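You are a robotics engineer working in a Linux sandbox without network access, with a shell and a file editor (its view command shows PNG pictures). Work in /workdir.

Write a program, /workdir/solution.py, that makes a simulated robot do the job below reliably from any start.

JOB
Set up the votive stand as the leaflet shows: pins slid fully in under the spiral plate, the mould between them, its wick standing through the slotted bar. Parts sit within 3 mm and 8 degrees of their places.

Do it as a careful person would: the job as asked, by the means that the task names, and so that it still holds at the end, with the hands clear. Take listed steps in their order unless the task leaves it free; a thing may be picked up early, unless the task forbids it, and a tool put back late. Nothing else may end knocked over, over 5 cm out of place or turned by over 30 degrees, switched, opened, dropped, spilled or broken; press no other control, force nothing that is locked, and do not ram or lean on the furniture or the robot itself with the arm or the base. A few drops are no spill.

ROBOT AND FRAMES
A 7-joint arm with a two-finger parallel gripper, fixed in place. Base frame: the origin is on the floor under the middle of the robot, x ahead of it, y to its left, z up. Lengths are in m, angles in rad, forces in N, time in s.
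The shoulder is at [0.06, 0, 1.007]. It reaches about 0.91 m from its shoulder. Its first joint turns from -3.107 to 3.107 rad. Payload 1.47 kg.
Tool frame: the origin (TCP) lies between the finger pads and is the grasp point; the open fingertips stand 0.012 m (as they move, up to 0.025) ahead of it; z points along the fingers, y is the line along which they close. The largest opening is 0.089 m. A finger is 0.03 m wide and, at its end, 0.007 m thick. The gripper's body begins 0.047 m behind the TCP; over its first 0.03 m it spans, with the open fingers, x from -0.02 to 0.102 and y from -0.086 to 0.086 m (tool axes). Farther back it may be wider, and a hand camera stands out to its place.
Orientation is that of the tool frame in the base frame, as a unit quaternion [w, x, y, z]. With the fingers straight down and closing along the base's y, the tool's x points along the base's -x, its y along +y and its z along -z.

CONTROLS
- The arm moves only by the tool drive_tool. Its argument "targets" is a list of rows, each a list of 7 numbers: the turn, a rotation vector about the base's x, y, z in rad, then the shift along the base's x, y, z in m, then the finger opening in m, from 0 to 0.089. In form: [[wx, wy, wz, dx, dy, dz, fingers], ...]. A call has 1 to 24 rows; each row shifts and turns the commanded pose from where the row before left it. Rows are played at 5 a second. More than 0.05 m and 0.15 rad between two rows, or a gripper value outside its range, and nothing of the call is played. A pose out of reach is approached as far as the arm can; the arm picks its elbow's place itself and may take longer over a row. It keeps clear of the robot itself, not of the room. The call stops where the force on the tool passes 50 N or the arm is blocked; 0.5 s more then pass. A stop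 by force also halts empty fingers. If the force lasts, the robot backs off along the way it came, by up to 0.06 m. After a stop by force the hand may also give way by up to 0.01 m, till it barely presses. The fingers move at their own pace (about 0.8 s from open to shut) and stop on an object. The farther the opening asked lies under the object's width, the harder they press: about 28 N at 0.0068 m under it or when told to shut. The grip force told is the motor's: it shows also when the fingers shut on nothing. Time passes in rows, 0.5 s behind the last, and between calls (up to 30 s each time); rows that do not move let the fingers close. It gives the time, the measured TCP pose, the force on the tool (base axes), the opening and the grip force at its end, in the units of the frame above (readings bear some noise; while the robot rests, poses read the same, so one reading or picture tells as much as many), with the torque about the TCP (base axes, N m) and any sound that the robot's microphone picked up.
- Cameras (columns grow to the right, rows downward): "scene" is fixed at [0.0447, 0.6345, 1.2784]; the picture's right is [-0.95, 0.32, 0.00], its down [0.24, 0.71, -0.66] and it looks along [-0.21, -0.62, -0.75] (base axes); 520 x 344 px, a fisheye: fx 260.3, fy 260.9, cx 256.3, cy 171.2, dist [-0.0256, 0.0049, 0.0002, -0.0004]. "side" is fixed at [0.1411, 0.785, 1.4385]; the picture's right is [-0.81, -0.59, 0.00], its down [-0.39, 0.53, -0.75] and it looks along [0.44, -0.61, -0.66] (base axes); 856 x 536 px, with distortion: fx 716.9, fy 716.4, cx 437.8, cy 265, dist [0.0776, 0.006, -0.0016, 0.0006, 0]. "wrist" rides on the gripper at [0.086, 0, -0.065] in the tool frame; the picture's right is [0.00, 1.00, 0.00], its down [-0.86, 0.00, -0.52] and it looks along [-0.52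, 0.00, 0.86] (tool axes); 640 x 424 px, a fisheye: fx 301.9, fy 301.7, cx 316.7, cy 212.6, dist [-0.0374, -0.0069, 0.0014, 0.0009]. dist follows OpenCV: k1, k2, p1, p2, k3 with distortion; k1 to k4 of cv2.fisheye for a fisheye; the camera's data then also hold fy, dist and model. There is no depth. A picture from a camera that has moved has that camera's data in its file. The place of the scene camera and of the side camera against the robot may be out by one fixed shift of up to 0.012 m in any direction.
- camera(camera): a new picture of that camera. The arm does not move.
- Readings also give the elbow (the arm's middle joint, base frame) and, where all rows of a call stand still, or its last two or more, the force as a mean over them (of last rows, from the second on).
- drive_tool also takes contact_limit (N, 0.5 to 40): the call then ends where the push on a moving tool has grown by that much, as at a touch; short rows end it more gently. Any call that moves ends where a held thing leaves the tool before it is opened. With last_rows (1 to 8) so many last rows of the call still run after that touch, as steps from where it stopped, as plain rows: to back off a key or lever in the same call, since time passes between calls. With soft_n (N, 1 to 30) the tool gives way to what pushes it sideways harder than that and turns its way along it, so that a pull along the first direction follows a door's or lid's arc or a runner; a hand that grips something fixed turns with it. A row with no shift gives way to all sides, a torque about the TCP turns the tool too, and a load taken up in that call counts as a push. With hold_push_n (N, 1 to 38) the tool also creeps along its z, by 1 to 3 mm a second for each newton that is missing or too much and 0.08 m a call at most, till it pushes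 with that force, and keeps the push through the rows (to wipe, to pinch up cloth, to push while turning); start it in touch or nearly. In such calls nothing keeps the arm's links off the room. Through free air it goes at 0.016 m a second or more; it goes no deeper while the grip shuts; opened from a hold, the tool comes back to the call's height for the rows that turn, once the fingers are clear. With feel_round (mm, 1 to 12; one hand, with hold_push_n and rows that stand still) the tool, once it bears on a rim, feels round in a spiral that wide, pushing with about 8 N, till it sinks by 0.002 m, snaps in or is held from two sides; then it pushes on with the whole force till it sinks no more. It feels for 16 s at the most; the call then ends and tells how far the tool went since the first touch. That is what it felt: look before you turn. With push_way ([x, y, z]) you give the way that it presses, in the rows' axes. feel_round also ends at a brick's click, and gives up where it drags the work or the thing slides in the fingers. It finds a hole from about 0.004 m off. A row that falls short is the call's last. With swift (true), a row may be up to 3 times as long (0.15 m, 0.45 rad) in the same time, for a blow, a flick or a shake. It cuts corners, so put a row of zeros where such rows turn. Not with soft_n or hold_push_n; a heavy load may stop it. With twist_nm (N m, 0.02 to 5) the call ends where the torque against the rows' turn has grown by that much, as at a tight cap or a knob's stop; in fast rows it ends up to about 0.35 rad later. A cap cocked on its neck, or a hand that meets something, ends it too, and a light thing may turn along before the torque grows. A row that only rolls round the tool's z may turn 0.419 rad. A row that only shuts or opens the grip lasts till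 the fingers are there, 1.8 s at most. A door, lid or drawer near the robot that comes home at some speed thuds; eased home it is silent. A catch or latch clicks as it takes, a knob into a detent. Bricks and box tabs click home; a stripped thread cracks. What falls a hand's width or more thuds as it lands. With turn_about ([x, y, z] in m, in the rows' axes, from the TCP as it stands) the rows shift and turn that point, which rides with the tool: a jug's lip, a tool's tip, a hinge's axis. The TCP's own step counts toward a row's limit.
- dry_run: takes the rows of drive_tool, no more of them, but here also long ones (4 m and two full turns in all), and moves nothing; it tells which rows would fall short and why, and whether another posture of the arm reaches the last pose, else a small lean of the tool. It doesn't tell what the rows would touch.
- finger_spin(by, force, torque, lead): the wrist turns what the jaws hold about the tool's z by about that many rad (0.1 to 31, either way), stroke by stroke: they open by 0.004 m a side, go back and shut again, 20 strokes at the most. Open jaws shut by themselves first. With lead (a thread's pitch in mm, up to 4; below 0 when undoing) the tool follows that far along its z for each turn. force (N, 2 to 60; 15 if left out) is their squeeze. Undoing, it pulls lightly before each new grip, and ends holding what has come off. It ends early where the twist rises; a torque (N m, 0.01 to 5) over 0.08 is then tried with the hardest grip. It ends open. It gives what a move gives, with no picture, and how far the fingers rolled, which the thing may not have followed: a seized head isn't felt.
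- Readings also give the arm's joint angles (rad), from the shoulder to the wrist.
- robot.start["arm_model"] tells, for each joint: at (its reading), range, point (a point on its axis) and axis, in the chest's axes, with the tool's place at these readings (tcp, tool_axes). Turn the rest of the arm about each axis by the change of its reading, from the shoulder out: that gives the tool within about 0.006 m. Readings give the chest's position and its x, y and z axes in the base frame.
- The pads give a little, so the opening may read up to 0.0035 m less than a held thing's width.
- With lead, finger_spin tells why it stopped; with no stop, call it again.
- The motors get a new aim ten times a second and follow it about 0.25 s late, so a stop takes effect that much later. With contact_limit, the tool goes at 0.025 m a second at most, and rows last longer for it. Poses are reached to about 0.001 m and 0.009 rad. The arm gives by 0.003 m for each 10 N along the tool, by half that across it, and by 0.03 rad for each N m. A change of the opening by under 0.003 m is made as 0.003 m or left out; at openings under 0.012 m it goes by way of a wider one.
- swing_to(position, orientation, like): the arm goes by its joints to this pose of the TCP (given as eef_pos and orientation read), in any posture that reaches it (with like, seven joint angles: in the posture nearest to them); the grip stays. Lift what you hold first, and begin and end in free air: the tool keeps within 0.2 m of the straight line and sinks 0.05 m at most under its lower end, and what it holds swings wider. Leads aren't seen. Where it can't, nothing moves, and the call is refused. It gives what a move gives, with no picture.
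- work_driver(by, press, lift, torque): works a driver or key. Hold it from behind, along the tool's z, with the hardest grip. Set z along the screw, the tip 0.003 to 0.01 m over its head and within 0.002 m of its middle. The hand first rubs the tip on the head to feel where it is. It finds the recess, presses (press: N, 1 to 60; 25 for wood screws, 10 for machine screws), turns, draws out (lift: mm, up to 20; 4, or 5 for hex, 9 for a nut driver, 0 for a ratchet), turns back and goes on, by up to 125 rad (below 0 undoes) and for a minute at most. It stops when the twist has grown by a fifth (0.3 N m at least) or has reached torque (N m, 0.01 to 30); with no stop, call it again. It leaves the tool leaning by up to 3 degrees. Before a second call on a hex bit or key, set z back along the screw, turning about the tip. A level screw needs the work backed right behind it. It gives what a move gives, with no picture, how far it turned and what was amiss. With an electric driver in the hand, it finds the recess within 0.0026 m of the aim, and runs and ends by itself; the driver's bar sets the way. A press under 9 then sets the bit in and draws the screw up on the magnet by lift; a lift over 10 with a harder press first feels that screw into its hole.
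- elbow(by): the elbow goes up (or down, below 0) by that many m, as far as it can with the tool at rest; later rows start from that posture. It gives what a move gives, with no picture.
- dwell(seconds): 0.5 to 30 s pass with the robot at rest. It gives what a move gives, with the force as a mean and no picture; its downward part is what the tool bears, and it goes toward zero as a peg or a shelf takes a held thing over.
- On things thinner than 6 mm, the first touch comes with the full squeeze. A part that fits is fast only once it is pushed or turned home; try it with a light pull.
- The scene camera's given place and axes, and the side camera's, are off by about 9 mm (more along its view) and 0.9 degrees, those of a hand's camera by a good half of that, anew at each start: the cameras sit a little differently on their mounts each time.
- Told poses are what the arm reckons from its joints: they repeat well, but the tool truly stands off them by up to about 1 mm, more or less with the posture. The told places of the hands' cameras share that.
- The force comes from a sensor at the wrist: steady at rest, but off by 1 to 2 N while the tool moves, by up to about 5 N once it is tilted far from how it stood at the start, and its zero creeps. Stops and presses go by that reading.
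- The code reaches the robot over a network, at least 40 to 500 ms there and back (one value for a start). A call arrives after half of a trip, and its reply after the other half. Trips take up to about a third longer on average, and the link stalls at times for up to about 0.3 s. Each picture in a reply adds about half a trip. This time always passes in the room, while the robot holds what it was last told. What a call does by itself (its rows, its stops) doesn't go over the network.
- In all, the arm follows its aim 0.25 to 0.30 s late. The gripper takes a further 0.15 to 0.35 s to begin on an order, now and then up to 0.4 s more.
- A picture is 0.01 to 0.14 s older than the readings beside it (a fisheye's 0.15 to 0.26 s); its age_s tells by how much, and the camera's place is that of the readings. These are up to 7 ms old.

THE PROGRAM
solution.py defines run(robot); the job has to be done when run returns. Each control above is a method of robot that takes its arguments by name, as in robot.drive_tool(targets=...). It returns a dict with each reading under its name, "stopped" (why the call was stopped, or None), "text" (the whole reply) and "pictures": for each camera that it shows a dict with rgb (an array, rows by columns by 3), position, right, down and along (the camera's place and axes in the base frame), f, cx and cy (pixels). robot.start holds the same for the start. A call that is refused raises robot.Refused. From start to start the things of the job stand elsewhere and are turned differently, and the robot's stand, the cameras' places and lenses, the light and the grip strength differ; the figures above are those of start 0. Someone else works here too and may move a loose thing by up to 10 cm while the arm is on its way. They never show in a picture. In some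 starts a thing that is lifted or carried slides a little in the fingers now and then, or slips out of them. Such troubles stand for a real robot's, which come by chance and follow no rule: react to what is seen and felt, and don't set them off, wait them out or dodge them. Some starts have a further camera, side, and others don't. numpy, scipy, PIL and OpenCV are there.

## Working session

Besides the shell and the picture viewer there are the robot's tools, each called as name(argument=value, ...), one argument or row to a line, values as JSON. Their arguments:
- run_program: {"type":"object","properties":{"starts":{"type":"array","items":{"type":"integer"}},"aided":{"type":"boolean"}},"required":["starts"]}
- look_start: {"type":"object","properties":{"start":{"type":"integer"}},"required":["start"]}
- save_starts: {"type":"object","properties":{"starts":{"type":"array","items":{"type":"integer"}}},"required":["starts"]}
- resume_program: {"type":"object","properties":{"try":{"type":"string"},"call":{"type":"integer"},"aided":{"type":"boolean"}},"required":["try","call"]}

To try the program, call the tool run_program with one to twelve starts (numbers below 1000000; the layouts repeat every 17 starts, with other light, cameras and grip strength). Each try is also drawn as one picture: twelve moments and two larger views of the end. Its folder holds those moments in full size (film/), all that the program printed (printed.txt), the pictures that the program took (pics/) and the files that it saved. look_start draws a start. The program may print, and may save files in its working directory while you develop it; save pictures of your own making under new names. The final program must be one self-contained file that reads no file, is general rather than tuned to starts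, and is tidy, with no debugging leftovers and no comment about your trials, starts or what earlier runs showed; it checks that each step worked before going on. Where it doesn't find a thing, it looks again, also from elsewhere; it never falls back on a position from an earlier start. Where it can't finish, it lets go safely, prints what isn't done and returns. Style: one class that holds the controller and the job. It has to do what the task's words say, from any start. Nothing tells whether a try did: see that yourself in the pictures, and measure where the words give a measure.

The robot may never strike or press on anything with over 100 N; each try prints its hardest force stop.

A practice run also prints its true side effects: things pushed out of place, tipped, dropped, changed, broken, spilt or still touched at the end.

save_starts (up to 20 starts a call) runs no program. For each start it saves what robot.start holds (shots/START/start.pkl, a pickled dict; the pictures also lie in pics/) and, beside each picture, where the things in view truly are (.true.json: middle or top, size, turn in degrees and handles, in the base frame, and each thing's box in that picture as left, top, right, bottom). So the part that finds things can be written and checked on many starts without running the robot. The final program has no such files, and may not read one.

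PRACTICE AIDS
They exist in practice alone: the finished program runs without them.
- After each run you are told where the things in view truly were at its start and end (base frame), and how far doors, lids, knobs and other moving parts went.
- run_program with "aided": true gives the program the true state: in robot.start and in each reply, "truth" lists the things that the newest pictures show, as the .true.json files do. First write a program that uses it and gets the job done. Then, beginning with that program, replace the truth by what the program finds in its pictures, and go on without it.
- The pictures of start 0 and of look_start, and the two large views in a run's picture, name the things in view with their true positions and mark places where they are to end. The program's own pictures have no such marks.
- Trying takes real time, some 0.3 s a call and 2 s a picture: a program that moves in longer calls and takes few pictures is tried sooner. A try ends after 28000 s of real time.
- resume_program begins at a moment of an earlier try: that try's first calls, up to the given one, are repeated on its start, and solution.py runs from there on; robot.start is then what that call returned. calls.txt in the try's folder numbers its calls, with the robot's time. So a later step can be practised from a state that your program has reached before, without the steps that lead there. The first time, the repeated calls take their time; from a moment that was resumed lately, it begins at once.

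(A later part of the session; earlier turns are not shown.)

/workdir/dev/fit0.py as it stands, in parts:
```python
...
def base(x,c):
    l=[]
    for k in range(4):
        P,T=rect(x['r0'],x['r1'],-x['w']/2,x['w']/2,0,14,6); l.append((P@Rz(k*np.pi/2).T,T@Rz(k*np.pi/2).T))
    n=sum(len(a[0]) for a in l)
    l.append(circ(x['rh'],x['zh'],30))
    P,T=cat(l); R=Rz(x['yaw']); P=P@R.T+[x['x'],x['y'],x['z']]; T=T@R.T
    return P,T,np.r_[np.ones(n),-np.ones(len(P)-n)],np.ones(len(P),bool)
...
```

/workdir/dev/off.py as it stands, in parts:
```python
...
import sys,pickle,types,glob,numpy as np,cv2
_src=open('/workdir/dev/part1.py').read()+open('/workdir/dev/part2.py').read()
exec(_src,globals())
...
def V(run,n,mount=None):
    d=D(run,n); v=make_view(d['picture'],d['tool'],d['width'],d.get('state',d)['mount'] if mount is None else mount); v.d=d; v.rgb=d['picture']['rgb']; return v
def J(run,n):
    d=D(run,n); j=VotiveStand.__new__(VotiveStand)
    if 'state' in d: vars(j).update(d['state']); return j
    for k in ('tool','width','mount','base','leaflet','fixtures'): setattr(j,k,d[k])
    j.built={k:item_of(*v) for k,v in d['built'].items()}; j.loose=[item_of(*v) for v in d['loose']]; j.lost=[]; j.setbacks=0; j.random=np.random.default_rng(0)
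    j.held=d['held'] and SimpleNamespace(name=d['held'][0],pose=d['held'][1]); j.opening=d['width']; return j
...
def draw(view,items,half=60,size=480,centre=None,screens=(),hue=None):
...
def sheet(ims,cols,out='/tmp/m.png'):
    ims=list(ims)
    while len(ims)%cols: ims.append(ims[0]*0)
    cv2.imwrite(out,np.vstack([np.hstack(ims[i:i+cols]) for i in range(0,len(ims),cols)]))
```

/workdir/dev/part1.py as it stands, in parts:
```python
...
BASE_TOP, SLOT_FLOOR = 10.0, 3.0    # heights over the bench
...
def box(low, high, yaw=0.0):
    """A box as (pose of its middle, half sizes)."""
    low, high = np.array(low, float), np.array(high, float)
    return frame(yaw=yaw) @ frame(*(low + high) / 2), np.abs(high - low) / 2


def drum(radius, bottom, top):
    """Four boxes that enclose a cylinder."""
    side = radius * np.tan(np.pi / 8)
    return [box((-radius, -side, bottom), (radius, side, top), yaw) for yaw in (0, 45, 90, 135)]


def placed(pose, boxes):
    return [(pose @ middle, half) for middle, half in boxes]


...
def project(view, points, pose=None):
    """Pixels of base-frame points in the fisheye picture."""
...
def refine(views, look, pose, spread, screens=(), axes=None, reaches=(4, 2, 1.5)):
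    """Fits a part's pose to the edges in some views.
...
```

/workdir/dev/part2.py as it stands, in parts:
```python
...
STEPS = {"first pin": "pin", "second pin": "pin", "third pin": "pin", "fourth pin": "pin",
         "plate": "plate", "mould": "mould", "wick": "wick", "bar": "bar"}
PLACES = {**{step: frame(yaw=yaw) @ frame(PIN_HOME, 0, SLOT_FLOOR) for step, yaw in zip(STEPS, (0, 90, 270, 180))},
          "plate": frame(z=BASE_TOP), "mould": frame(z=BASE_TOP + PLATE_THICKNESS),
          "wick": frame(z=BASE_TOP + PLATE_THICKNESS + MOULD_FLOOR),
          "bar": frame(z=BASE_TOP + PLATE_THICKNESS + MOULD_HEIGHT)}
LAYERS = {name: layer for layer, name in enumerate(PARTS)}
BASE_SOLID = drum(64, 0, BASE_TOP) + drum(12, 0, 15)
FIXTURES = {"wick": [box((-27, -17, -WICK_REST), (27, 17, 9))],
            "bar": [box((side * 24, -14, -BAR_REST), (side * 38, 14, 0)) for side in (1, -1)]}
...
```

```bash
cd /workdir; sed -n 360,375p dev/part1.py; grep -v '^\.\.\.' runs/012_start2/printed.txt | cut -c1-220 | sed -n 1,140p
```

```text
        holds=[(22, 3), (28.5, 2.7), (24, 1.5), (3, 1), (3, -2)]),
    "plate": SimpleNamespace(
        solid=drum(58, 0, PLATE_THICKNESS) + [TAB],
        stuff={"orange": np.vstack([circle(16, 3, 8), circle(55, 3, 20),
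                                    apply(TAB[0], lattice((-8, 0, 9), [0], (-10, 0, 10)))])},
        middle=3.0, period=360, steady=30, keys=circle(PIN_HOME, 0, 4), width=10.0, gape=24.0, shut=2.0,
        pinch=TAB[0] @ frame(z=4.5, yaw=180), depth=8.5, slides=[1, 1, 1, 1, 2, 1], holds=[]),
    "mould": SimpleNamespace(
        solid=drum(27, 0, MOULD_HEIGHT), stuff={"pink": np.vstack([circle(25.5, z, 16) for z in (1.5, 48.5)])},
        middle=25.0, period=0, steady=20, keys=circle(8, 0, 4), width=50.0, gape=70.0, shut=46.0,
        pinch=frame(z=41), depth=9.0, slides=[1, 0.6, 1, 0.5, 1, 0], holds=[(12, 12), (25, 12), (38, 12), (25, 5)]),
    "wick": SimpleNamespace(
        solid=[box((-9, -9, 0), (9, 9, 2)), BLADE], stuff={"brown": lattice((-5, 5), [0], np.linspace(10, 77, 14))},
        middle=39.0, period=180, steady=15, keys=circle(9, 0, 4), width=1.4, gape=24.0, shut=0.0,
        pinch=frame(z=69), depth=9.0, slides=[1, 0.6, 0.3, 0.5, 1, 0.5],
        holds=[(along, bite) for along in (10, 22, 36, 50, 68) for bite in (3.5, 2)]),
[   6.8|2] set_fingers 22.0 -> 22.1 force 0.0 F [0.1, 0.3, -0.1] 
[   9.2|5] look 1 (508.2,230.0,966.7 h-0.1 p35.9 r-0.2) w 22.1 F [0.2, 0.2, -0.1]
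[   9.2|5]    refine base [1] (582.0,255.0,720.0 y180.0 l0.0) -> (582.9,255.5,720.0 y-179.9 l0.0) support 1.00
[   9.2|5]    refine base [1] (582.9,255.5,720.0 y-179.9 l0.0) -> (583.0,255.6,718.4 y-179.9 l0.0) support 1.00
[  13.0|8] look 2 (461.2,186.1,964.0 h0.2 p36.2 r0.1) w 22.1 F [0.1, 0.1, 0.0]
[  17.4|11] look 3 (461.2,404.8,964.9 h-0.7 p35.9 r-0.2) w 22.1 F [0.1, 0.1, -0.1]
[  22.3|14] look 4 (547.1,237.9,854.6 h26.5 p31.0 r0.0) w 22.1 F [0.1, 0.1, -0.1]
[  28.5|17] look 5 (607.3,223.0,854.5 h125.9 p31.2 r0.1) w 22.1 F [0.3, -0.1, 0.0]
[  33.1|20] look 6 (561.8,284.1,855.7 h126.1 p-0.2 r-0.2) w 22.1 F [0.1, 0.1, 0.0]
[  39.4|23] look 7 (615.9,271.2,855.4 h26.0 p-0.2 r0.3) w 22.1 F [0.1, 0.0, 0.1]
[  45.7|26] look 8 (592.1,221.2,855.7 h-73.9 p0.1 r-0.1) w 22.1 F [0.0, 0.0, 0.1]
[  50.2|29] look 9 (572.4,294.0,854.0 h-74.1 p31.3 r-0.2) w 22.1 F [-0.2, 0.0, 0.1]
[  50.2|29]    refine base [2] (583.0,255.6,718.4 y-89.9 l0.0) -> (582.6,255.8,718.1 y-89.8 l0.3) support 1.00
[  50.2|29]    refine base [3] (584.5,257.1,718.4 y-89.9 l0.0) -> (584.3,255.9,716.6 y-89.6 l0.1) support 1.00
[  50.2|29]    refine base [4] (581.5,252.6,718.4 y-89.9 l0.0) -> (581.4,253.2,717.6 y-89.6 l0.3) support 1.00
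[  50.2|29]    refine base [5] (584.5,245.1,718.4 y-89.9 l0.0) -> (585.2,244.8,717.5 y-89.7 l0.3) support 0.99
[  50.2|29]    refine base [6] (586.0,243.6,718.4 y-89.9 l0.0) -> (585.4,244.8,720.1 y-89.8 l0.2) support 1.00
[  50.2|29]    refine base [7] (580.0,252.6,718.4 y-89.9 l0.0) -> (581.4,253.2,719.4 y-89.8 l0.1) support 1.00
[  50.2|29]    refine base [8] (590.5,257.1,718.4 y-89.9 l0.0) -> (590.1,255.5,719.7 y-89.9 l0.4) support 1.00
[  50.2|29]    refine base [9] (590.5,255.6,718.4 y-89.9 l0.0) -> (590.1,255.6,717.6 y-89.7 l0.1) support 1.00
[  50.2|29] calibrate mount [ 3.95 -4.05 -1.09] [-0.06  0.18  0.33] base (586.8,250.6,718.6 y-90.0 l0.0) 
[  56.3|32] look 10 (464.8,181.6,965.3 h0.1 p36.3 r-0.1) w 22.1 F [0.1, 0.1, -0.3]
[  60.4|35] look 11 (465.4,399.7,965.6 h0.2 p35.6 r0.1) w 22.1 F [0.0, 0.2, -0.2]
[  60.4|35] survey bar(672.1,7.2,730.6 y92.0 l0.0) wick(671.3,125.4,722.6 y-85.5 l0.0) mould(704.5,435.7,718.6 y47.1 l0.0) plate(441.4,63.9,718.6 y71.1 l0.0) pin(641.8,434.8,718.6 y98.3 l0.0) pin(626.8,399.0,718.6 y125.0
[  60.4|35] plan_fitting first pin place (586.8,212.1,760.3 h90.0 p0.0 r0.0) 
[  60.4|35] TAKE pin (474.7,327.9,718.6 y-109.5 l0.0)  tool (472.4,321.3,757.3 h70.5 p0.0 r0.0)
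[  65.5|36] set_fingers 22.0 -> 22.1 force 0.0 F [0.0, 0.0, -0.3] 
[  70.8|39] look 12 (472.3,321.8,807.7 h70.4 p-0.2 r-0.1) w 22.1 F [0.1, -0.1, -0.1]
[  70.8|39]    refine pin [12] (474.7,327.9,718.6 y-109.5 l0.0) -> (474.7,327.4,718.6 y-111.5 l0.0) support 1.00
[  74.0|42] look 13 (472.1,320.9,783.2 h68.2 p0.1 r0.2) w 22.1 F [0.0, -0.1, 0.3]
[  74.0|42]    refine pin [13] (474.7,327.4,718.6 y-111.5 l0.0) -> (474.7,327.6,718.6 y-111.6 l0.0) support 0.99
[  75.6|43] settle miss [ 0.14 -0.09 -0.04] turn [ 0.67 -0.38 -0.05] 
[  78.0|44] drive {'contact_limit': 4} -> (472.1,321.1,757.7 h68.3 p0.8 r0.1) miss [0.  0.4 0.4]  F [0.1, -0.1, 0.0] w 22.1  
[  80.0|45] set_fingers 0.0 -> 7.9 force 27.8 F [0.1, -0.1, 0.0] 
[  82.7|48] look 14 (472.0,321.0,766.5 h68.2 p0.8 r0.1) w 7.9 F [0.0, -0.1, -0.1]
[  82.7|48]    refine pin [14] (474.7,327.6,727.6 y-111.7 l0.0) -> (474.4,326.8,727.6 y-112.5 l0.6) support 0.97
[  89.4|51] look 15 (587.1,208.2,773.5 h90.8 p1.1 r0.1) w 7.9 F [0.0, -0.1, 0.1]
[  89.4|51]    refine pin [15] (587.1,214.7,734.7 y-89.9 l0.3) -> (586.9,215.2,734.7 y-90.6 l0.2) support 0.83
[  89.4|51]    refine base [15] (586.8,250.6,718.6 y-90.0 l0.0) -> (586.8,250.8,718.6 y-90.1 l0.0) support 0.98
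[  94.4|55] settle miss [-0.23 -0.33 -0.21] turn [-0.28 -0.87 -0.02] 
[  97.7|56] drive {'contact_limit': 2.5} -> (586.6,208.0,760.5 h91.3 p1.0 r1.0) miss [0.5 0.  4.1] stopped in row 12 F [0.0, 0.1, 0.7] w 7.9  
[  97.7|56] feel_in True over 0.09 
[ 100.9|57] drive {'contact_limit': 3} -> (586.5,211.3,760.3 h91.3 p1.0 r1.0) miss [-0.1 -5.7 -0.2] stopped in row 12 F [0.2, -1.3, 0.2] w 7.9  
[ 102.6|58] set_fingers 22.0 -> 21.5 force 0.1 F [0.0, -0.2, 0.1] 
[ 104.6|59] fit first pin 
[ 109.1|62] look 16 (573.7,261.7,850.2 h140.4 p0.1 r-0.0) w 21.5 F [0.0, 0.1, 0.2]
[ 115.9|65] look 17 (602.2,257.3,851.3 h25.7 p0.1 r0.0) w 21.5 F [0.0, 0.2, 0.2]
[ 122.7|68] look 18 (587.7,233.9,850.5 h-89.7 p-0.2 r0.3) w 21.5 F [-0.2, 0.1, 0.2]
[ 122.7|68]    refine seated pin [16, 17, 18] (586.8,219.1,721.6 y-90.0 l0.0) -> (586.7,219.1,721.6 y-90.0 l0.0) support 0.40
[ 122.7|68] inspect first pin:0.06 
[ 128.7|71] look 19 (464.4,180.7,964.4 h0.1 p35.9 r0.0) w 21.5 F [0.0, 0.2, -0.1]
[ 133.1|74] look 20 (465.3,400.4,965.1 h-0.1 p36.4 r-0.2) w 21.5 F [0.0, 0.1, 0.1]
[ 133.1|74] survey bar(672.3,7.1,730.6 y91.9 l0.0) wick(671.6,125.6,722.6 y-86.2 l0.0) mould(704.6,435.9,718.6 y47.1 l0.0) plate(441.6,63.9,718.6 y71.0 l0.0) pin(627.1,399.2,718.6 y124.9 l0.0) pin(641.9,434.9,718.6 y98.3
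[ 133.1|74] plan_fitting second pin place (625.3,250.6,760.3 h180.0 p0.0 r0.0) 
[ 133.1|74] TAKE pin (627.1,399.2,718.6 y124.9 l0.0)  tool (631.1,393.5,757.3 h124.9 p0.0 r0.0)
[ 138.0|75] set_fingers 22.0 -> 21.5 force 0.1 F [-0.1, 0.0, 0.0] 
[ 144.9|78] look 21 (631.3,393.3,807.7 h125.0 p0.1 r0.1) w 21.5 F [-0.1, 0.0, 0.1]
[ 144.9|78]    refine pin [21] (627.1,398.2,718.6 y124.9 l0.0) -> (626.9,398.5,718.6 y124.2 l0.0) support 1.00
[ 148.2|81] look 22 (631.3,392.3,783.4 h124.5 p0.1 r0.1) w 21.5 F [-0.1, 0.1, 0.1]
[ 148.2|81]    refine pin [22] (626.9,398.5,718.6 y124.2 l0.0) -> (626.7,398.2,718.6 y123.7 l0.0) support 1.00
[ 149.8|82] settle miss [ 0.36 -0.3  -0.54] turn [-0.47 -0.4   0.21] 
[ 152.3|83] drive {'contact_limit': 4} -> (630.7,392.5,757.4 h123.8 p-0.5 r0.3) miss [-0.1  0.2  0.1]  F [-0.3, 0.0, 0.3] w 21.5  
[ 154.0|84] set_fingers 0.0 -> 7.9 force 28.0 F [-0.2, -0.1, 0.3] 
[ 156.6|87] look 23 (630.6,392.2,766.4 h123.7 p-0.5 r0.3) w 7.9 F [-0.1, 0.1, -0.1]
[ 156.6|87]    refine pin [23] (626.6,397.8,727.4 y123.7 l0.0) -> (626.9,398.1,727.4 y123.3 l0.3) support 0.95
[ 161.9|90] look 24 (629.3,250.8,772.9 h-179.5 p-0.2 r0.5) w 7.9 F [-0.1, 0.1, 0.0]
[ 161.9|90]    refine pin [24] (622.1,251.1,733.9 y-179.9 l0.2) -> (622.4,251.2,734.0 y-178.3 l0.4) support 0.92
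[ 161.9|90]    refine base [24] (586.8,250.6,718.6 y-90.0 l0.0) -> (586.6,250.7,718.6 y-90.0 l0.0) support 1.00
[ 166.8|94] settle miss [0.68 0.08 0.41] turn [-0.12  0.7   0.69] 
[ 170.2|95] drive {'contact_limit': 2.5} -> (630.2,250.9,760.5 h179.4 p0.6 r-0.5) miss [-0.2  0.4  4.1] stopped in row 13 F [0.0, 0.3, 0.4] w 7.9  
[ 170.2|95] feel_in True over 0.08 
[ 173.7|96] drive {'contact_limit': 3} -> (626.0,250.7,760.6 h179.4 p0.6 r-0.5) miss [ 4.8 -0.2  0.1] stopped in row 13 F [0.3, 0.0, -0.1] w 7.9  
[ 175.3|97] set_fingers 22.0 -> 21.5 force 0.1 F [-0.1, 0.0, 0.1] 
[ 177.3|98] fit second pin 
[ 181.7|101] look 25 (573.2,261.3,850.9 h140.4 p0.1 r0.1) w 21.5 F [-0.1, 0.0, -0.1]
[ 188.4|104] look 26 (602.3,258.4,850.6 h25.4 p0.1 r-0.1) w 21.5 F [-0.2, 0.1, 0.2]
[ 195.1|107] look 27 (587.2,233.2,850.3 h-89.4 p-0.3 r-0.0) w 21.5 F [-0.3, 0.0, 0.1]
[ 195.1|107]    refine seated pin [25, 26, 27] (586.7,219.1,721.6 y-90.0 l0.0) -> (586.7,219.1,721.5 y-90.0 l0.0) support 0.29
[ 195.1|107]    refine seated pin [25, 26, 27] (618.3,250.6,721.6 y-0.0 l0.0) -> (618.3,250.8,721.5 y-0.0 l0.0) support 0.48
[ 195.1|107] inspect second pin:0.13 FAULTS ['pin'] 
[ 196.9|108] set_fingers 22.0 -> 21.5 force 0.1 F [-0.2, -0.1, -0.1] 
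[ 200.8|111] look 28 (578.7,203.7,840.9 h-117.3 p-0.0 r0.3) w 21.5 F [-0.2, 0.1, 0.1]
[ 206.2|114] look 29 (599.0,206.6,840.5 h-47.5 p0.3 r-0.1) w 21.5 F [-0.3, 0.0, 0.0]
[ 211.8|117] look 30 (603.0,225.8,840.1 h22.7 p0.1 r0.2) w 21.5 F [-0.1, 0.0, 0.1]
[ 217.3|120] look 31 (585.9,236.4,841.4 h92.3 p-0.3 r-0.2) w 21.5 F [-0.3, 0.1, 0.1]
[ 222.8|123] look 32 (569.9,224.8,840.4 h162.6 p-0.1 r0.0) w 21.5 F [-0.2, 0.0, 0.0]
[ 222.8|123] HUNT pin [28, 29, 30, 31, 32] [517.0, 149.0, 719.0] [657.0, 289.0, 779.0] -> (620.8,252.6,729.0 y-55.3 l105.7) trust 0.66 err [ -9.6  -7.6 -14.3] tilt 0 cpu 9
[ 235.5|126] look 33 (592.1,247.5,840.9 h164.0 p0.2 r-0.0) w 21.5 F [-0.4, 0.2, 0.0]
[ 241.1|129] look 34 (606.9,260.4,840.7 h93.9 p0.1 r-0.1) w 21.5 F [-0.1, 0.1, -0.1]
[ 246.7|132] look 35 (624.2,250.5,840.4 h24.2 p0.2 r-0.1) w 21.5 F [-0.3, 0.1, -0.2]
[ 252.3|135] look 36 (619.8,230.3,840.6 h-46.5 p-0.0 r0.3) w 21.5 F [-0.3, 0.1, -0.1]
[ 257.8|138] look 37 (601.4,227.4,840.5 h-115.7 p-0.2 r0.0) w 21.5 F [-0.4, 0.1, 0.0]
[ 257.8|138] HUNT pin [33, 34, 35, 36, 37] [538.0, 173.0, 719.0] [678.0, 313.0, 779.0] -> (618.2,250.6,725.1 y-1.5 l99.2) trust 0.70 err [ -0.5  15.4 -16.4] tilt 0 cpu 9
[ 257.8|138] plan_fitting first pin NONE 
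[ 257.8|138] !! there is no room to take the pin
Setback: there is no room to take the pin.
[ 257.8|138] plan_fitting first pin NONE 
[ 257.8|138] !! there is no room to take the pin
Setback: there is no room to take the pin.
[ 257.8|138] plan_fitting first pin NONE 
[ 257.8|138] !! there is no room to take the pin
Setback: there is no room to take the pin.
[ 257.8|138] plan_fitting first pin NONE 
[ 257.8|138] !! there is no room to take the pin
Setback: there is no room to take the pin.
[ 257.8|138] plan_fitting first pin NONE 
[ 257.8|138] !! there is no room to take the pin
Setback: there is no room to take the pin.
[ 257.8|138] plan_fitting first pin NONE 
[ 257.8|138] !! there is no room to take the pin
Setback: there is no room to take the pin.
[ 257.8|138] plan_fitting first pin NONE 
[ 257.8|138] !! there is no room to take the pin
Setback: there is no room to take the pin.
[ 257.8|138] plan_fitting first pin NONE 
[ 257.8|138] !! there is no room to take the pin
Setback: there is no room to take the pin.
[ 257.8|138] plan_fitting first pin NONE 
[ 257.8|138] !! there is no room to take the pin
Setback: there is no room to take the pin.
[ 257.8|138] plan_fitting first pin NONE 
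[ 257.8|138] !! there is no room to take the pin
Setback: there is no room to take the pin.
[ 257.8|138] plan_fitting first pin NONE 
[ 257.8|138] !! there is no room to take the pin
Setback: there is no room to take the pin.
[ 269.6|139] set_fingers 40.0 -> 39.6 force 0.0 F [-0.4, -0.1, 0.2] 
Not done: first pin, third pin, fourth pin, plate, mould, wick, bar.
EVENTS +first | +second | faults pin | hunt pin l106 z10 t0.66 | hunt pin l99 z7 t0.70 | !there is no room to take the pin | !there is no room to take the pin | !there is no room to take the pin | !there is no room to ta
missing ['first pin', 'third pin', 'fourth pin', 'plate', 'mould', 'wick', 'bar'] cpu 28
```

```bash
cd /workdir; cat > /tmp/a.py <<'E'
import sys; sys.path.insert(0,'dev')
from off import *
ims=[]
for run,ns in (((12,2),(25,26,27)),((12,0),(34,35,36))):
    j=J(run,ns[0])
    for n in ns:
        v=V(run,n)
        c=project(v,j.base[:3,3][None]+[0,0,15])[0]
        ims.append(draw(v,[('seated pin',i.pose) for i in j.built.values()],half=110,size=560,centre=c))
sheet(ims,3)
E
python3 /tmp/a.py; grep -n "inspect\|seated" runs/012_start0/printed.txt | cut -c1-200
```

```text
97:[ 132.1|78]    refine seated pin [18, 19, 20] (585.6,268.8,721.6 y-90.0 l0.0) -> (585.9,269.1,721.6 y-90.0 l0.0) support 0.38
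98:[ 132.1|78] inspect first pin:0.29 
126:[ 202.8|115]    refine seated pin [27, 28, 29] (585.9,269.1,721.6 y-90.0 l0.0) -> (585.4,269.2,721.7 y-90.0 l0.0) support 0.36
127:[ 202.8|115]    refine seated pin [27, 28, 29] (617.1,300.3,721.6 y0.0 l0.0) -> (617.2,300.3,721.5 y0.0 l0.0) support 0.62
128:[ 202.8|115] inspect first pin:0.34 second pin:0.07 
156:[ 272.2|154]    refine seated pin [36, 37, 38] (585.4,269.2,721.7 y-90.0 l0.0) -> (585.9,268.8,721.8 y-90.0 l0.0) support 0.24
157:[ 272.2|154]    refine seated pin [36, 37, 38] (617.2,300.3,721.5 y0.0 l0.0) -> (617.2,300.2,721.5 y0.0 l0.0) support 0.49
158:[ 272.2|154]    refine seated pin [36, 37, 38] (554.1,300.3,721.6 y-180.0 l0.0) -> (554.1,300.5,721.8 y-180.0 l0.0) support 0.71
159:[ 272.2|154] inspect second pin:0.08 third pin:0.17 FAULTS ['pin'] 
203:[ 468.2|244]    refine seated pin [61, 62, 63] (617.2,300.2,721.5 y0.0 l0.0) -> (617.5,300.3,721.8 y0.0 l0.0) support 0.61
204:[ 468.2|244]    refine seated pin [61, 62, 63] (554.1,300.5,721.8 y-180.0 l0.0) -> (554.1,300.5,721.8 y-180.0 l0.0) support 0.00
205:[ 468.2|244] inspect second pin:0.31 FAULTS ['pin'] 
```

View /tmp/m.png

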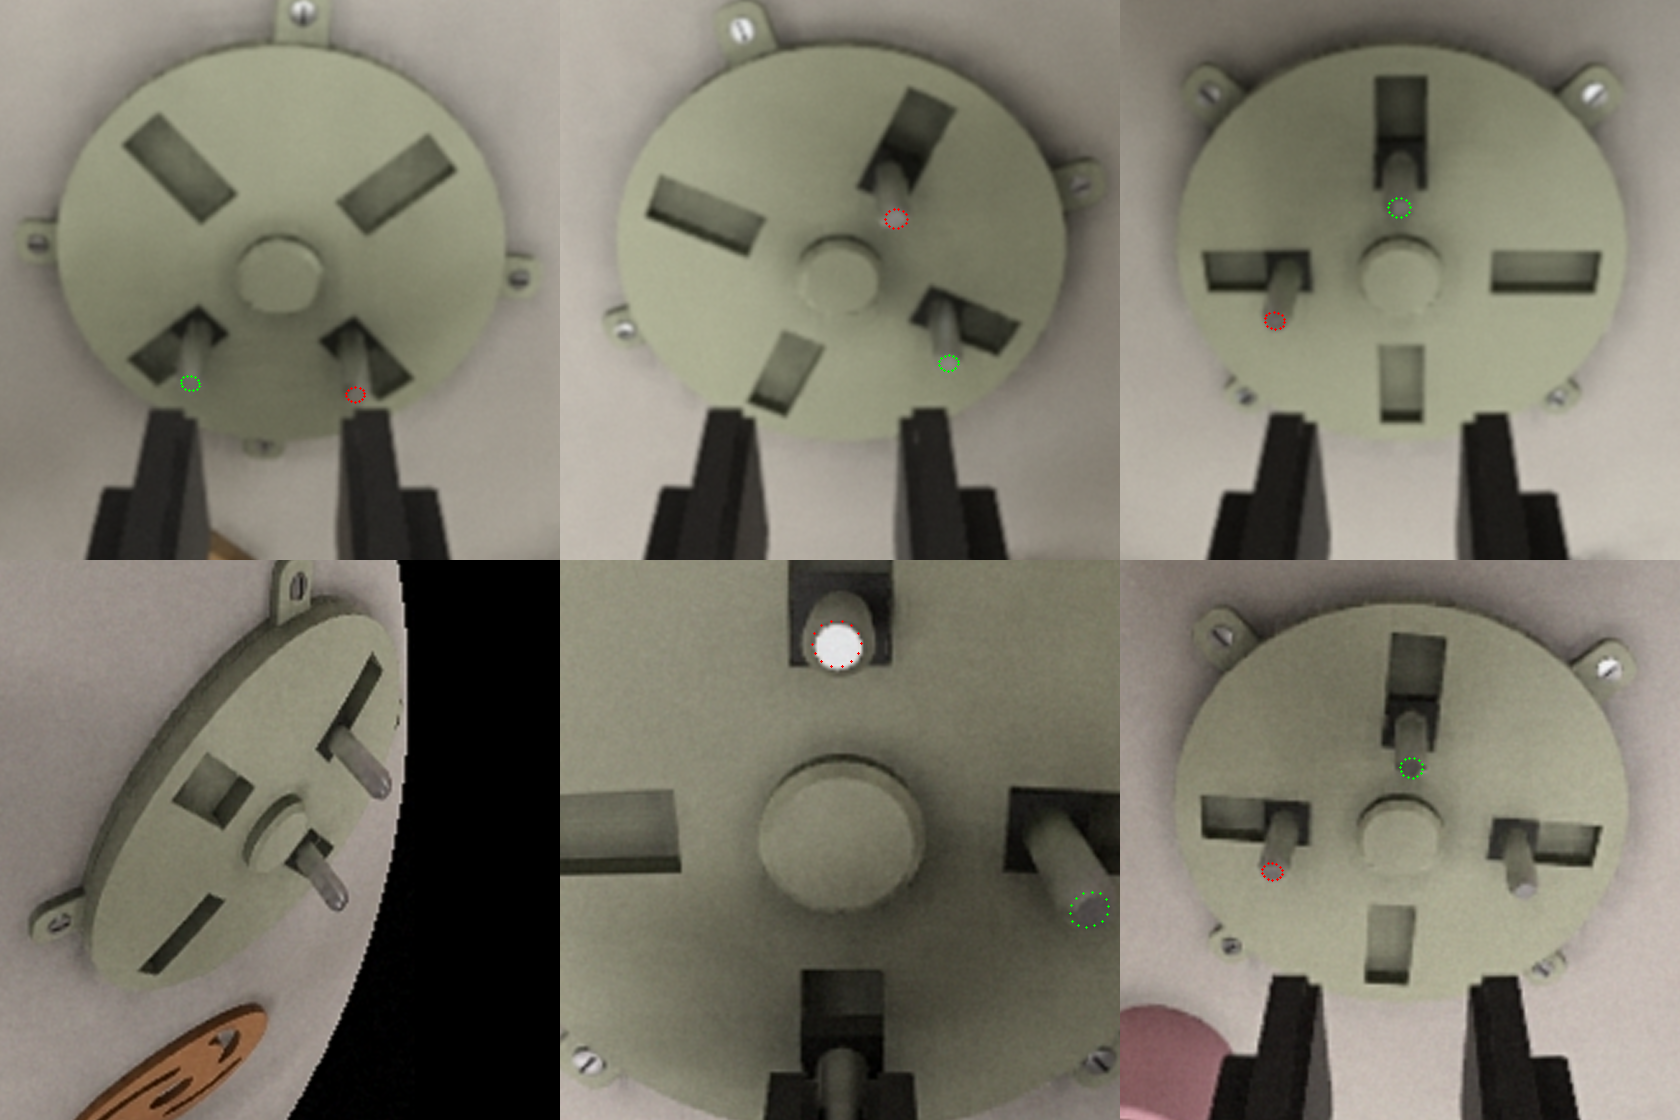

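```bash
cd /workdir; cat dev/t_hunt.py; cat dev/stray.py | sed -n 1,99p; ls runs/ ; python3 dev/t_hunt.py 11 0,3,4 pin
```

```text
import sys,time,json; sys.path.insert(0,'/workdir/dev')
from off import *
TN={'pin':'sliding pin','plate':'spiral plate','mould':'votive mould','wick':'short wooden wick','bar':'slotted bar'}
def cases(run,starts):
    for s in starts:
        for l in open(f'/workdir/runs/{run:03d}_start{s}/printed.txt'):
            if l.startswith('DROP'):
                w=l.split(None,4); yield (run,s),w[1],range(int(w[2]),int(w[3])+1),np.array(json.loads(w[4]))
def test(cs):
    ims=[]
    for run,name,ns,spot in cs:
        views=[V(run,n) for n in ns]; j=J(run,ns[0]); t=time.time()
        r={'pin':70}.get(name,115)
        pose,trust=hunt(views,name,spot+[-r,-r,0],spot+[r,r,{'pin':60}.get(name,112)],j.obstacles())
        it=item_of(name,pose,True); c=middle_of(it)
        Tr=min((t for v in views for t in v.d['truth'] if t['name']==TN[name]),key=lambda t:norm(1000*np.array(t['centre'])-c))
        print(run,name,'err',np.round(c-1000*np.array(Tr['centre']),1),'tilt %.0f/%d'%(lean_of(pose),Tr['tilt']),'trust %.2f'%trust,'%.1fs'%(time.time()-t),flush=True)
        t=time.time()
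        try:
            j.loose.append(it); g=j.plan_rescue(it); cost,rest=resting(name,g); print('    pick',T(pose@g),'rest %.1f'%cost,T(rest),'lean %.1f'%lean_of(rest@inv(g)),'%.1fs'%(time.time()-t))
        except RuntimeError as e: print('   ',e)
        h={'pin':40}.get(name,90)
        ims+=[draw(v,[(look_of('stray',name),pose)],h,260,project(v,c[None])[0],j.obstacles(but=it)) for v in (views[1],views[-1])]
    sheet(ims,6)
if __name__=='__main__':
    test([c for c in cases(int(sys.argv[1]),map(int,sys.argv[2].split(','))) if c[1] in sys.argv[3].split(',')])
def lattice(xs, ys, zs):
    return np.array(list(itertools.product(xs, ys, zs)), float)


def fallen_pin_outline(eye):
    shaft = silhouette(np.vstack([circle(4, 6, 20), circle(4, 28, 20), circle(2.5, PIN_HEIGHT, 10)]), eye, 1.5)
    foot = silhouette(corners(FOOT), eye, 1.5)
    return join([only(foot, ~hidden(eye, foot[0], SHAFT)), only(shaft, ~hidden(eye, shaft[0], [FOOT]))])


def fallen_mould_outline(eye):
    rim = trace(circle(21, MOULD_HEIGHT)[::-1], 3.0)
    return join([mould_outline(eye), only(rim, np.full(len(rim[0]), eye[2] > MOULD_HEIGHT + 20))])


def fallen_wick_outline(eye):
    blade = silhouette(corners(BLADE), eye, 3.0)
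    foot = silhouette(np.vstack([circle(9, 0, 20), circle(9, 1, 20)]), eye, 2.0)
    return join([only(blade, blade[0][:, 2] > 5), only(foot, ~hidden(eye, foot[0], [BLADE]))])


PARTS["fallen pin"] = SimpleNamespace(outline=fallen_pin_outline, hue="any", stuff={
    "black": lattice((-5, 0, 5), (-5, 0, 5), (1.5, 4.5)), "metal": lattice((-1.6, 1.6), (-1.6, 1.6), range(9, 31, 4))})
PARTS["fallen plate"] = SimpleNamespace(outline=plate_outline, hue="orange", stuff={
    "orange": np.vstack([circle(16, 3, 8), circle(55, 3, 20), apply(TAB[0], lattice((-8, 0, 9), [0], (-10, 0, 10)))])})
PARTS["fallen mould"] = SimpleNamespace(outline=fallen_mould_outline, hue="any", stuff={
    "pink": np.vstack([circle(25.5, z, 16) for z in (1.5, 48.5)])})
PARTS["fallen wick"] = SimpleNamespace(outline=fallen_wick_outline, hue="any", stuff={
    "orange": lattice((-5, 5), [0], np.linspace(10, 77, 14))})
PARTS["fallen bar"] = SimpleNamespace(outline=bar_outline, hue="blue", stuff={
    "blue": lattice(np.linspace(-44, 44, 8), (-7, 7), (1, 6))})


def material(view, name):
    """How much each pixel looks like a material, from -1 to 1."""
    def around(image):
        return cv2.medianBlur(np.clip(64 + 96 * image, 0, 255).astype(np.uint8), 51) / 96 - 2 / 3

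    light = np.maximum(-view.hues["dark"], 0.15)
    tints = {hue: cv2.GaussianBlur(view.hues[hue], (0, 0), 0.8) / light for hue in ("orange", "pink", "blue", "green")}
    shade = light / np.maximum(around(light), 0.15)
    if name == "black":
        evidence = np.minimum((0.6 - shade) / 0.1, (0.2 - tints["green"]) / 0.05)
    elif name == "metal":
        odd = np.max([np.abs(shade - 1) / 0.15, (around(tints["green"]) - tints["green"]) / 0.05,
                      (around(tints["orange"]) - tints["orange"]) / 0.1], 0)
        evidence = np.min([2 * odd - 2, (shade - 0.4) / 0.1, (0.17 - tints["green"]) / 0.05], 0)
    else:
        evidence = (tints[name] - {"orange": 0.35, "pink": 0.25, "blue": 0.2}[name]) / 0.1
    return np.clip(evidence, -1, 1).astype(np.float32)


def hunt(views, name, low, high, screens):
    """Finds a part that may lie in any way within a box; returns its pose and the outline's support.

    The views vote on the material in each cell of the box. Random poses then climb towards the cells
    that suit them, and the edges in the pictures decide between the best.
    """
    look, cell, random = "fallen " + name, 1.5, np.random.default_rng(0)
    cells = np.stack(np.meshgrid(*map(np.arange, low, high, [cell] * 3), indexing="ij"), -1)
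    flat = cells.reshape(len(cells), -1, 3)
    votes = dict.fromkeys(PARTS[look].stuff, 0.0)
    for view in views:
        pixels, seen = project(view, flat), shown(view, flat, screens)
        for stuff in votes:
            vote = lookup(material(view, stuff), pixels)
            votes[stuff] += (seen * (vote + np.minimum(vote, 0)) / len(views)).reshape(cells.shape[:3])
    padded = {stuff: np.pad(volume, 1, constant_values=-2) for stuff, volume in votes.items()}
    middle = np.vstack(list(PARTS[look].stuff.values())).mean(0)

    def worth(turns, places):
        total = 0.0
        for stuff, points in PARTS[look].stuff.items():
            at = (points - middle) @ turns.swapaxes(-1, -2) + places[..., None, :]
            index = np.clip(np.rint((at - low) / cell).astype(int) + 1, 0, np.array(cells.shape[:3]) + 1)
            total += padded[stuff][index[..., 0], index[..., 1], index[..., 2]].mean(-1)
        return total / len(padded)

    stuff, points = next(iter(PARTS[look].stuff.items()))
    odds = np.maximum(votes[stuff].ravel(), 0) ** 2 + 1e-9
    turns = Rotation.random(40000, random_state=random).as_matrix()
    places = (random.choice(cells.reshape(-1, 3), len(turns), p=odds / odds.sum())
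              - (turns @ random.choice(points - middle, len(turns))[..., None])[..., 0])
    for count, size in zip((600, 600, 300, 300, *[150] * 12), np.geomspace(5, 0.6, 16)):
        best = np.argsort(-worth(turns, places))[:count]
        steps = size * random.normal(size=(count, 40, 6)) * (np.arange(40) > 0)[:, None]
        turns = (Rotation.from_rotvec(3 * steps[..., 3:].reshape(-1, 3), degrees=True).as_matrix()
                 .reshape(count, 40, 3, 3) @ turns[best, None])
        places = places[best, None] + 0.6 * steps[..., :3]
        best = np.arange(count), np.argmax(worth(turns, places), 1)
        turns, places = turns[best], places[best]
    fits = []
    merits = worth(turns, places)
    for k in np.argsort(-merits)[:60:2]:
        pose = frame(*(places[k] - turns[k] @ middle))
        pose[:3, :3] = turns[k]
        pose, support = refine(views, look, pose, [3, 3, 3, 8, 8, 15], screens, pose @ frame(*middle), (8, 5, 3, 2, 1.5))
        fits.append((pose, support, worth(pose[:3, :3], apply(pose, middle)), merits[k]))
    return sorted(fits, key=lambda fit: -fit[1] - 0.5 * fit[2])
002_start0
003_start14
004_start14
005_start14
006_start14
007_start14
008_start0
008_start1
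008_start2
008_start3
009_start1
009_start3
009_start4
010_start0
010_start14
010_start2
010_start3
010_start4
011_start0
011_start3
011_start4
012_start0
012_start2
(11, 0) pin err [-1.2 -0.5 -1.7] tilt 71/70 trust 0.89 11.2s
    pick (625.6,279.6,763.8 h-90.6 p-30.0 r-0.0) rest 6.9 (-24.5,-0.0,37.7 h0.0 p40.0 r0.0) lean 0.6 0.5s
(11, 0) pin err [-1.   0.1 -1.2] tilt 73/74 trust 0.95 10.8s
    pick (548.8,321.2,763.7 h90.6 p-30.0 r0.0) rest 7.2 (-24.9,-0.0,36.6 h0.0 p42.5 r0.0) lean 0.4 0.6s
(11, 0) pin err [-0.9 -0.1  0.3] tilt 64/74 trust 0.78 9.8s
    pick (549.5,320.2,767.1 h88.2 p-30.0 r0.0) rest 5.9 (-22.9,-0.0,40.9 h0.0 p32.5 r0.0) lean 1.4 0.6s
(11, 3) pin err [-0.   0.   0.6] tilt 66/71 trust 0.82 11.4s
    pick (631.9,263.8,765.8 h79.4 p-15.0 r-0.0) rest 8.6 (-25.3,0.0,33.3 h0.0 p50.0 r0.0) lean 0.9 0.5s
(11, 3) pin err [-0.  -1.  -1.1] tilt 88/86 trust 0.89 11.3s
    pick (566.3,256.7,760.6 h19.7 p-30.0 r0.0) rest 11.1 (-25.9,0.0,29.7 h0.0 p50.0 r0.0) lean 8.4 0.2s
(11, 3) pin err [-0.  -1.   0.8] tilt 81/86 trust 0.88 10.7s
    pick (564.8,255.9,761.7 h18.0 p-30.0 r-0.0) rest 9.9 (-23.8,-0.0,31.1 h0.0 p42.5 r0.0) lean 8.4 0.2s
(11, 3) pin err [-0.3 -0.9 -0.3] tilt 86/86 trust 0.74 9.0s
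    pick (564.5,256.1,760.1 h19.5 p-30.0 r0.0) rest 11.1 (-23.9,0.0,30.2 h0.0 p45.0 r0.0) lean 10.7 0.2s
(11, 4) pin err [0.  0.7 0.6] tilt 81/81 trust 0.69 10.3s
    pick (682.7,179.3,758.6 h-67.4 p0.0 r-0.0) rest 42.6 (16.3,-0.0,30.3 h0.0 p-10.0 r0.0) lean 91.1 0.7s
(11, 4) pin err [ 0.7 -0.3  0.7] tilt 79/82 trust 0.84 11.0s
    pick (607.9,206.4,762.2 h39.2 p15.0 r-0.0) rest 40.4 (2.5,0.0,36.3 h0.0 p2.5 r0.0) lean 92.0 0.3s
(11, 4) pin err [ 0.8 -0.4  1.1] tilt 78/82 trust 0.73 10.6s
    pick (608.1,206.4,762.2 h38.8 p15.0 r0.0) rest 41.0 (3.7,-0.0,35.6 h0.0 p0.0 r0.0) lean 93.0 0.3s
(11, 4) pin err [0.3 0.4 2. ] tilt 73/82 trust 0.59 9.9s
    pick (614.2,213.1,764.9 h43.0 p-15.0 r0.0) rest 9.6 (-25.9,0.0,29.8 h0.0 p57.5 r0.0) lean 0.0 0.4s
```

View /tmp/m.png

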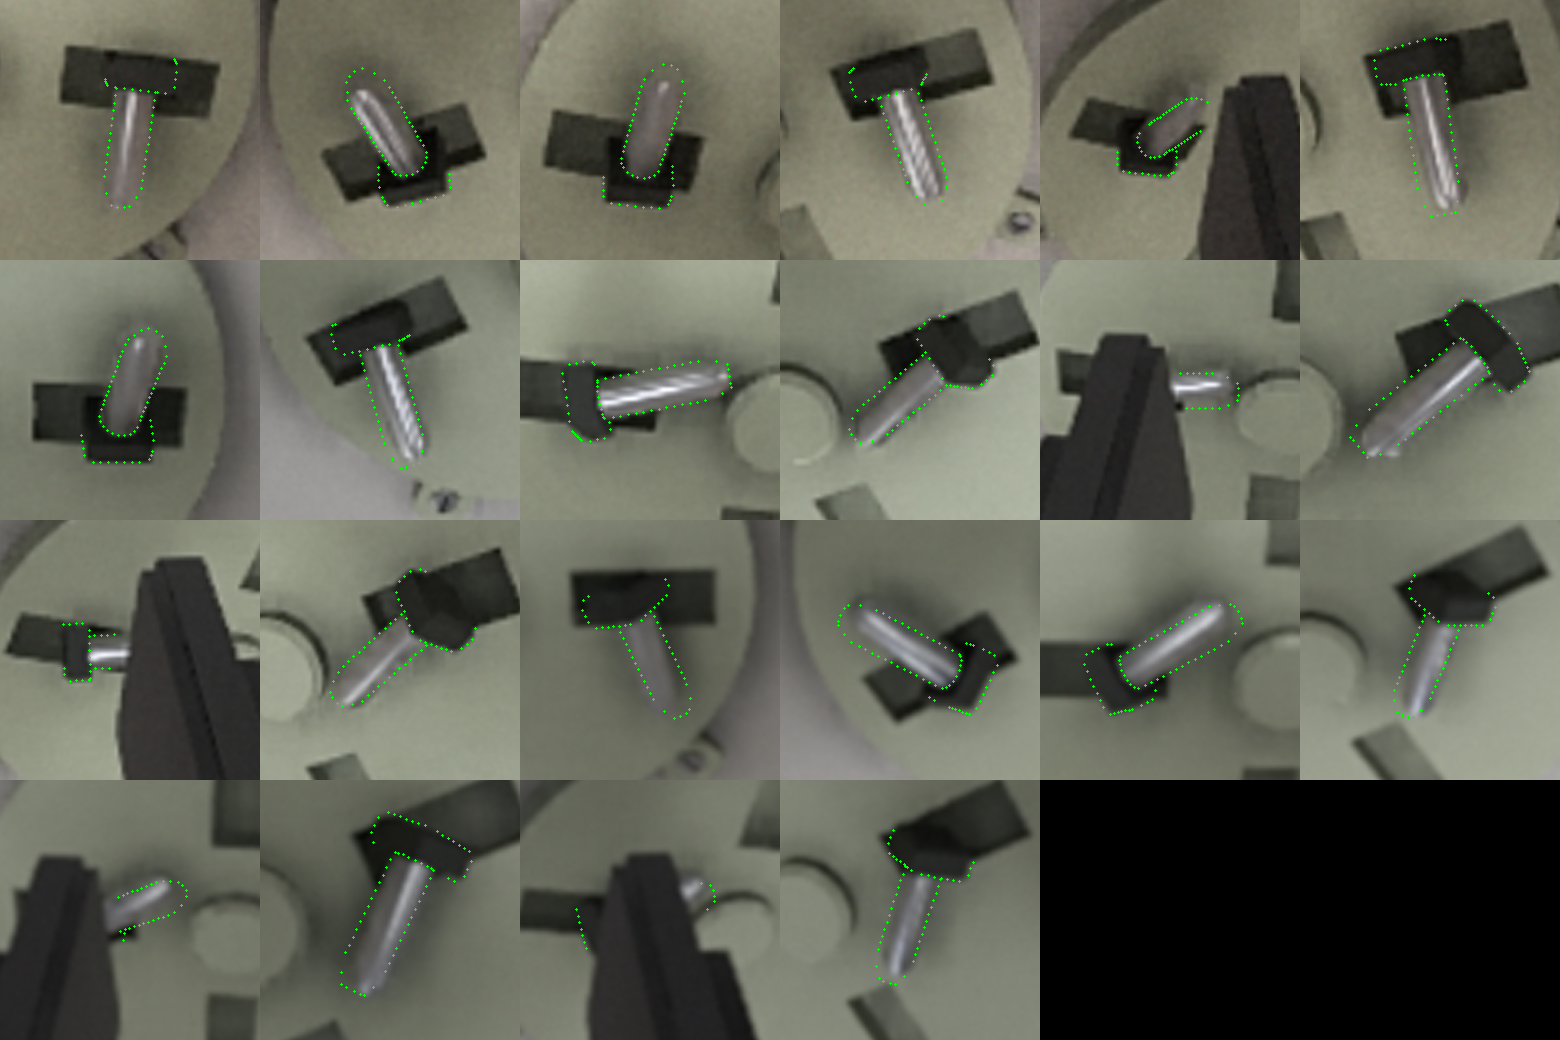

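```bash
cd /workdir; python3 - <<'E'
import re
p=open('dev/part2.py').read()
p=p.replace('''BASE_SOLID = drum(64, 0, BASE_TOP) + drum(12, 0, 15)
''','''BASE_SOLID = drum(64, 0, SLOT_FLOOR) + drum(12, 0, 15) + [box((-25, -25, 0), (25, 25, BASE_TOP))] + [
    box((*low, 0), (*high, BASE_TOP), yaw + turn) for yaw in (0, 90, 180, 270) for low, high, turn in
    (((7, 7), (60, 28), 0), ((7, -28), (60, -7), 0), ((56, -20), (64, 20), 0), ((30, -20), (64, 20), 45))]
''')
open('dev/part2.py','w').write(p)
E
cat > /tmp/a.py <<'E'
import sys; sys.path.insert(0,'dev')
from off import *
ims=[]
for run,ns in (((12,2),(16,17,18)),((12,2),(25,26,27)),((12,2),range(28,33)),((12,0),(18,19,20)),((12,0),(27,28,29)),((12,0),(36,37,38)),((12,0),(61,62,63))):
    j=J(run,ns[0]); views=[V(run,n) for n in ns]
    S=placed(j.base,BASE_SOLID); out=[]
    for step in list(STEPS)[:4]:
        pose=j.base@PLACES[step]
        p,s=refine(views,'pin',pose,[1.5,0.3,0.2,0,0,1],S,reaches=(5,3,1.5))
        out.append(f"{np.round((inv(pose)@p)[:3,3],1)} {s:.2f}")
    print(run,list(ns),list(j.built),*out,sep=' | ')
    if ns[0] in (25,36):
      for v in views:
        c=project(v,j.base[:3,3][None]+[0,0,15])[0]
        ims.append(draw(v,[('pin',j.base@PLACES[s]) for s in list(STEPS)[:4]],half=90,size=560,centre=c,screens=S))
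sheet(ims,3)
E
python3 /tmp/a.py; grep -l "left the tool\|slipped" runs/*/printed.txt
```

```text
(12, 2) | [16, 17, 18] | ['first pin'] | [ 0.3 -0.1  0.2] 0.87 | [-0.4  0.1  0. ] 0.12 | [-0.1  0.  -0. ] 0.17 | [0.1 0.  0. ] 0.47
(12, 2) | [25, 26, 27] | ['first pin', 'second pin'] | [0.3 0.  0.3] 0.93 | [-0.   0.3  0.2] 0.83 | [-0.6  0.   0. ] 0.12 | [-0.7 -0.2 -0. ] 0.32
(12, 2) | [28, 29, 30, 31, 32] | ['second pin'] | [0.2 0.1 0.4] 0.94 | [0.1 0.3 0.3] 0.89 | [ 0.5 -0.3  0. ] 0.17 | [0.3 0.2 0. ] 0.11
(12, 0) | [18, 19, 20] | ['first pin'] | [ 0.  -0.2  0.2] 0.88 | [0.6 0.1 0. ] 0.19 | [-0.6  0.1 -0. ] 0.19 | [0.6 0.3 0. ] 0.34
(12, 0) | [27, 28, 29] | ['first pin', 'second pin'] | [ 0.  -0.1  0.2] 0.89 | [0.1 0.2 0.2] 0.93 | [-0.7  0.1 -0. ] 0.22 | [ 0.5 -0.  -0.1] 0.28
(12, 0) | [36, 37, 38] | ['first pin', 'second pin', 'third pin'] | [0.2 0.  0.2] 0.81 | [0.2 0.2 0.2] 0.88 | [-0.  -0.2  0.2] 0.93 | [0.4 0.1 0. ] 0.23
(12, 0) | [61, 62, 63] | ['second pin', 'third pin'] | [ 0.1 -0.2  0.2] 0.92 | [0.2 0.1 0.2] 0.85 | [-0.1  0.1  0. ] 0.19 | [-0.2  0.1 -0. ] 0.29
runs/006_start14/printed.txt
runs/008_start0/printed.txt
runs/008_start2/printed.txt
runs/010_start14/printed.txt
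runs/011_start0/printed.txt
```

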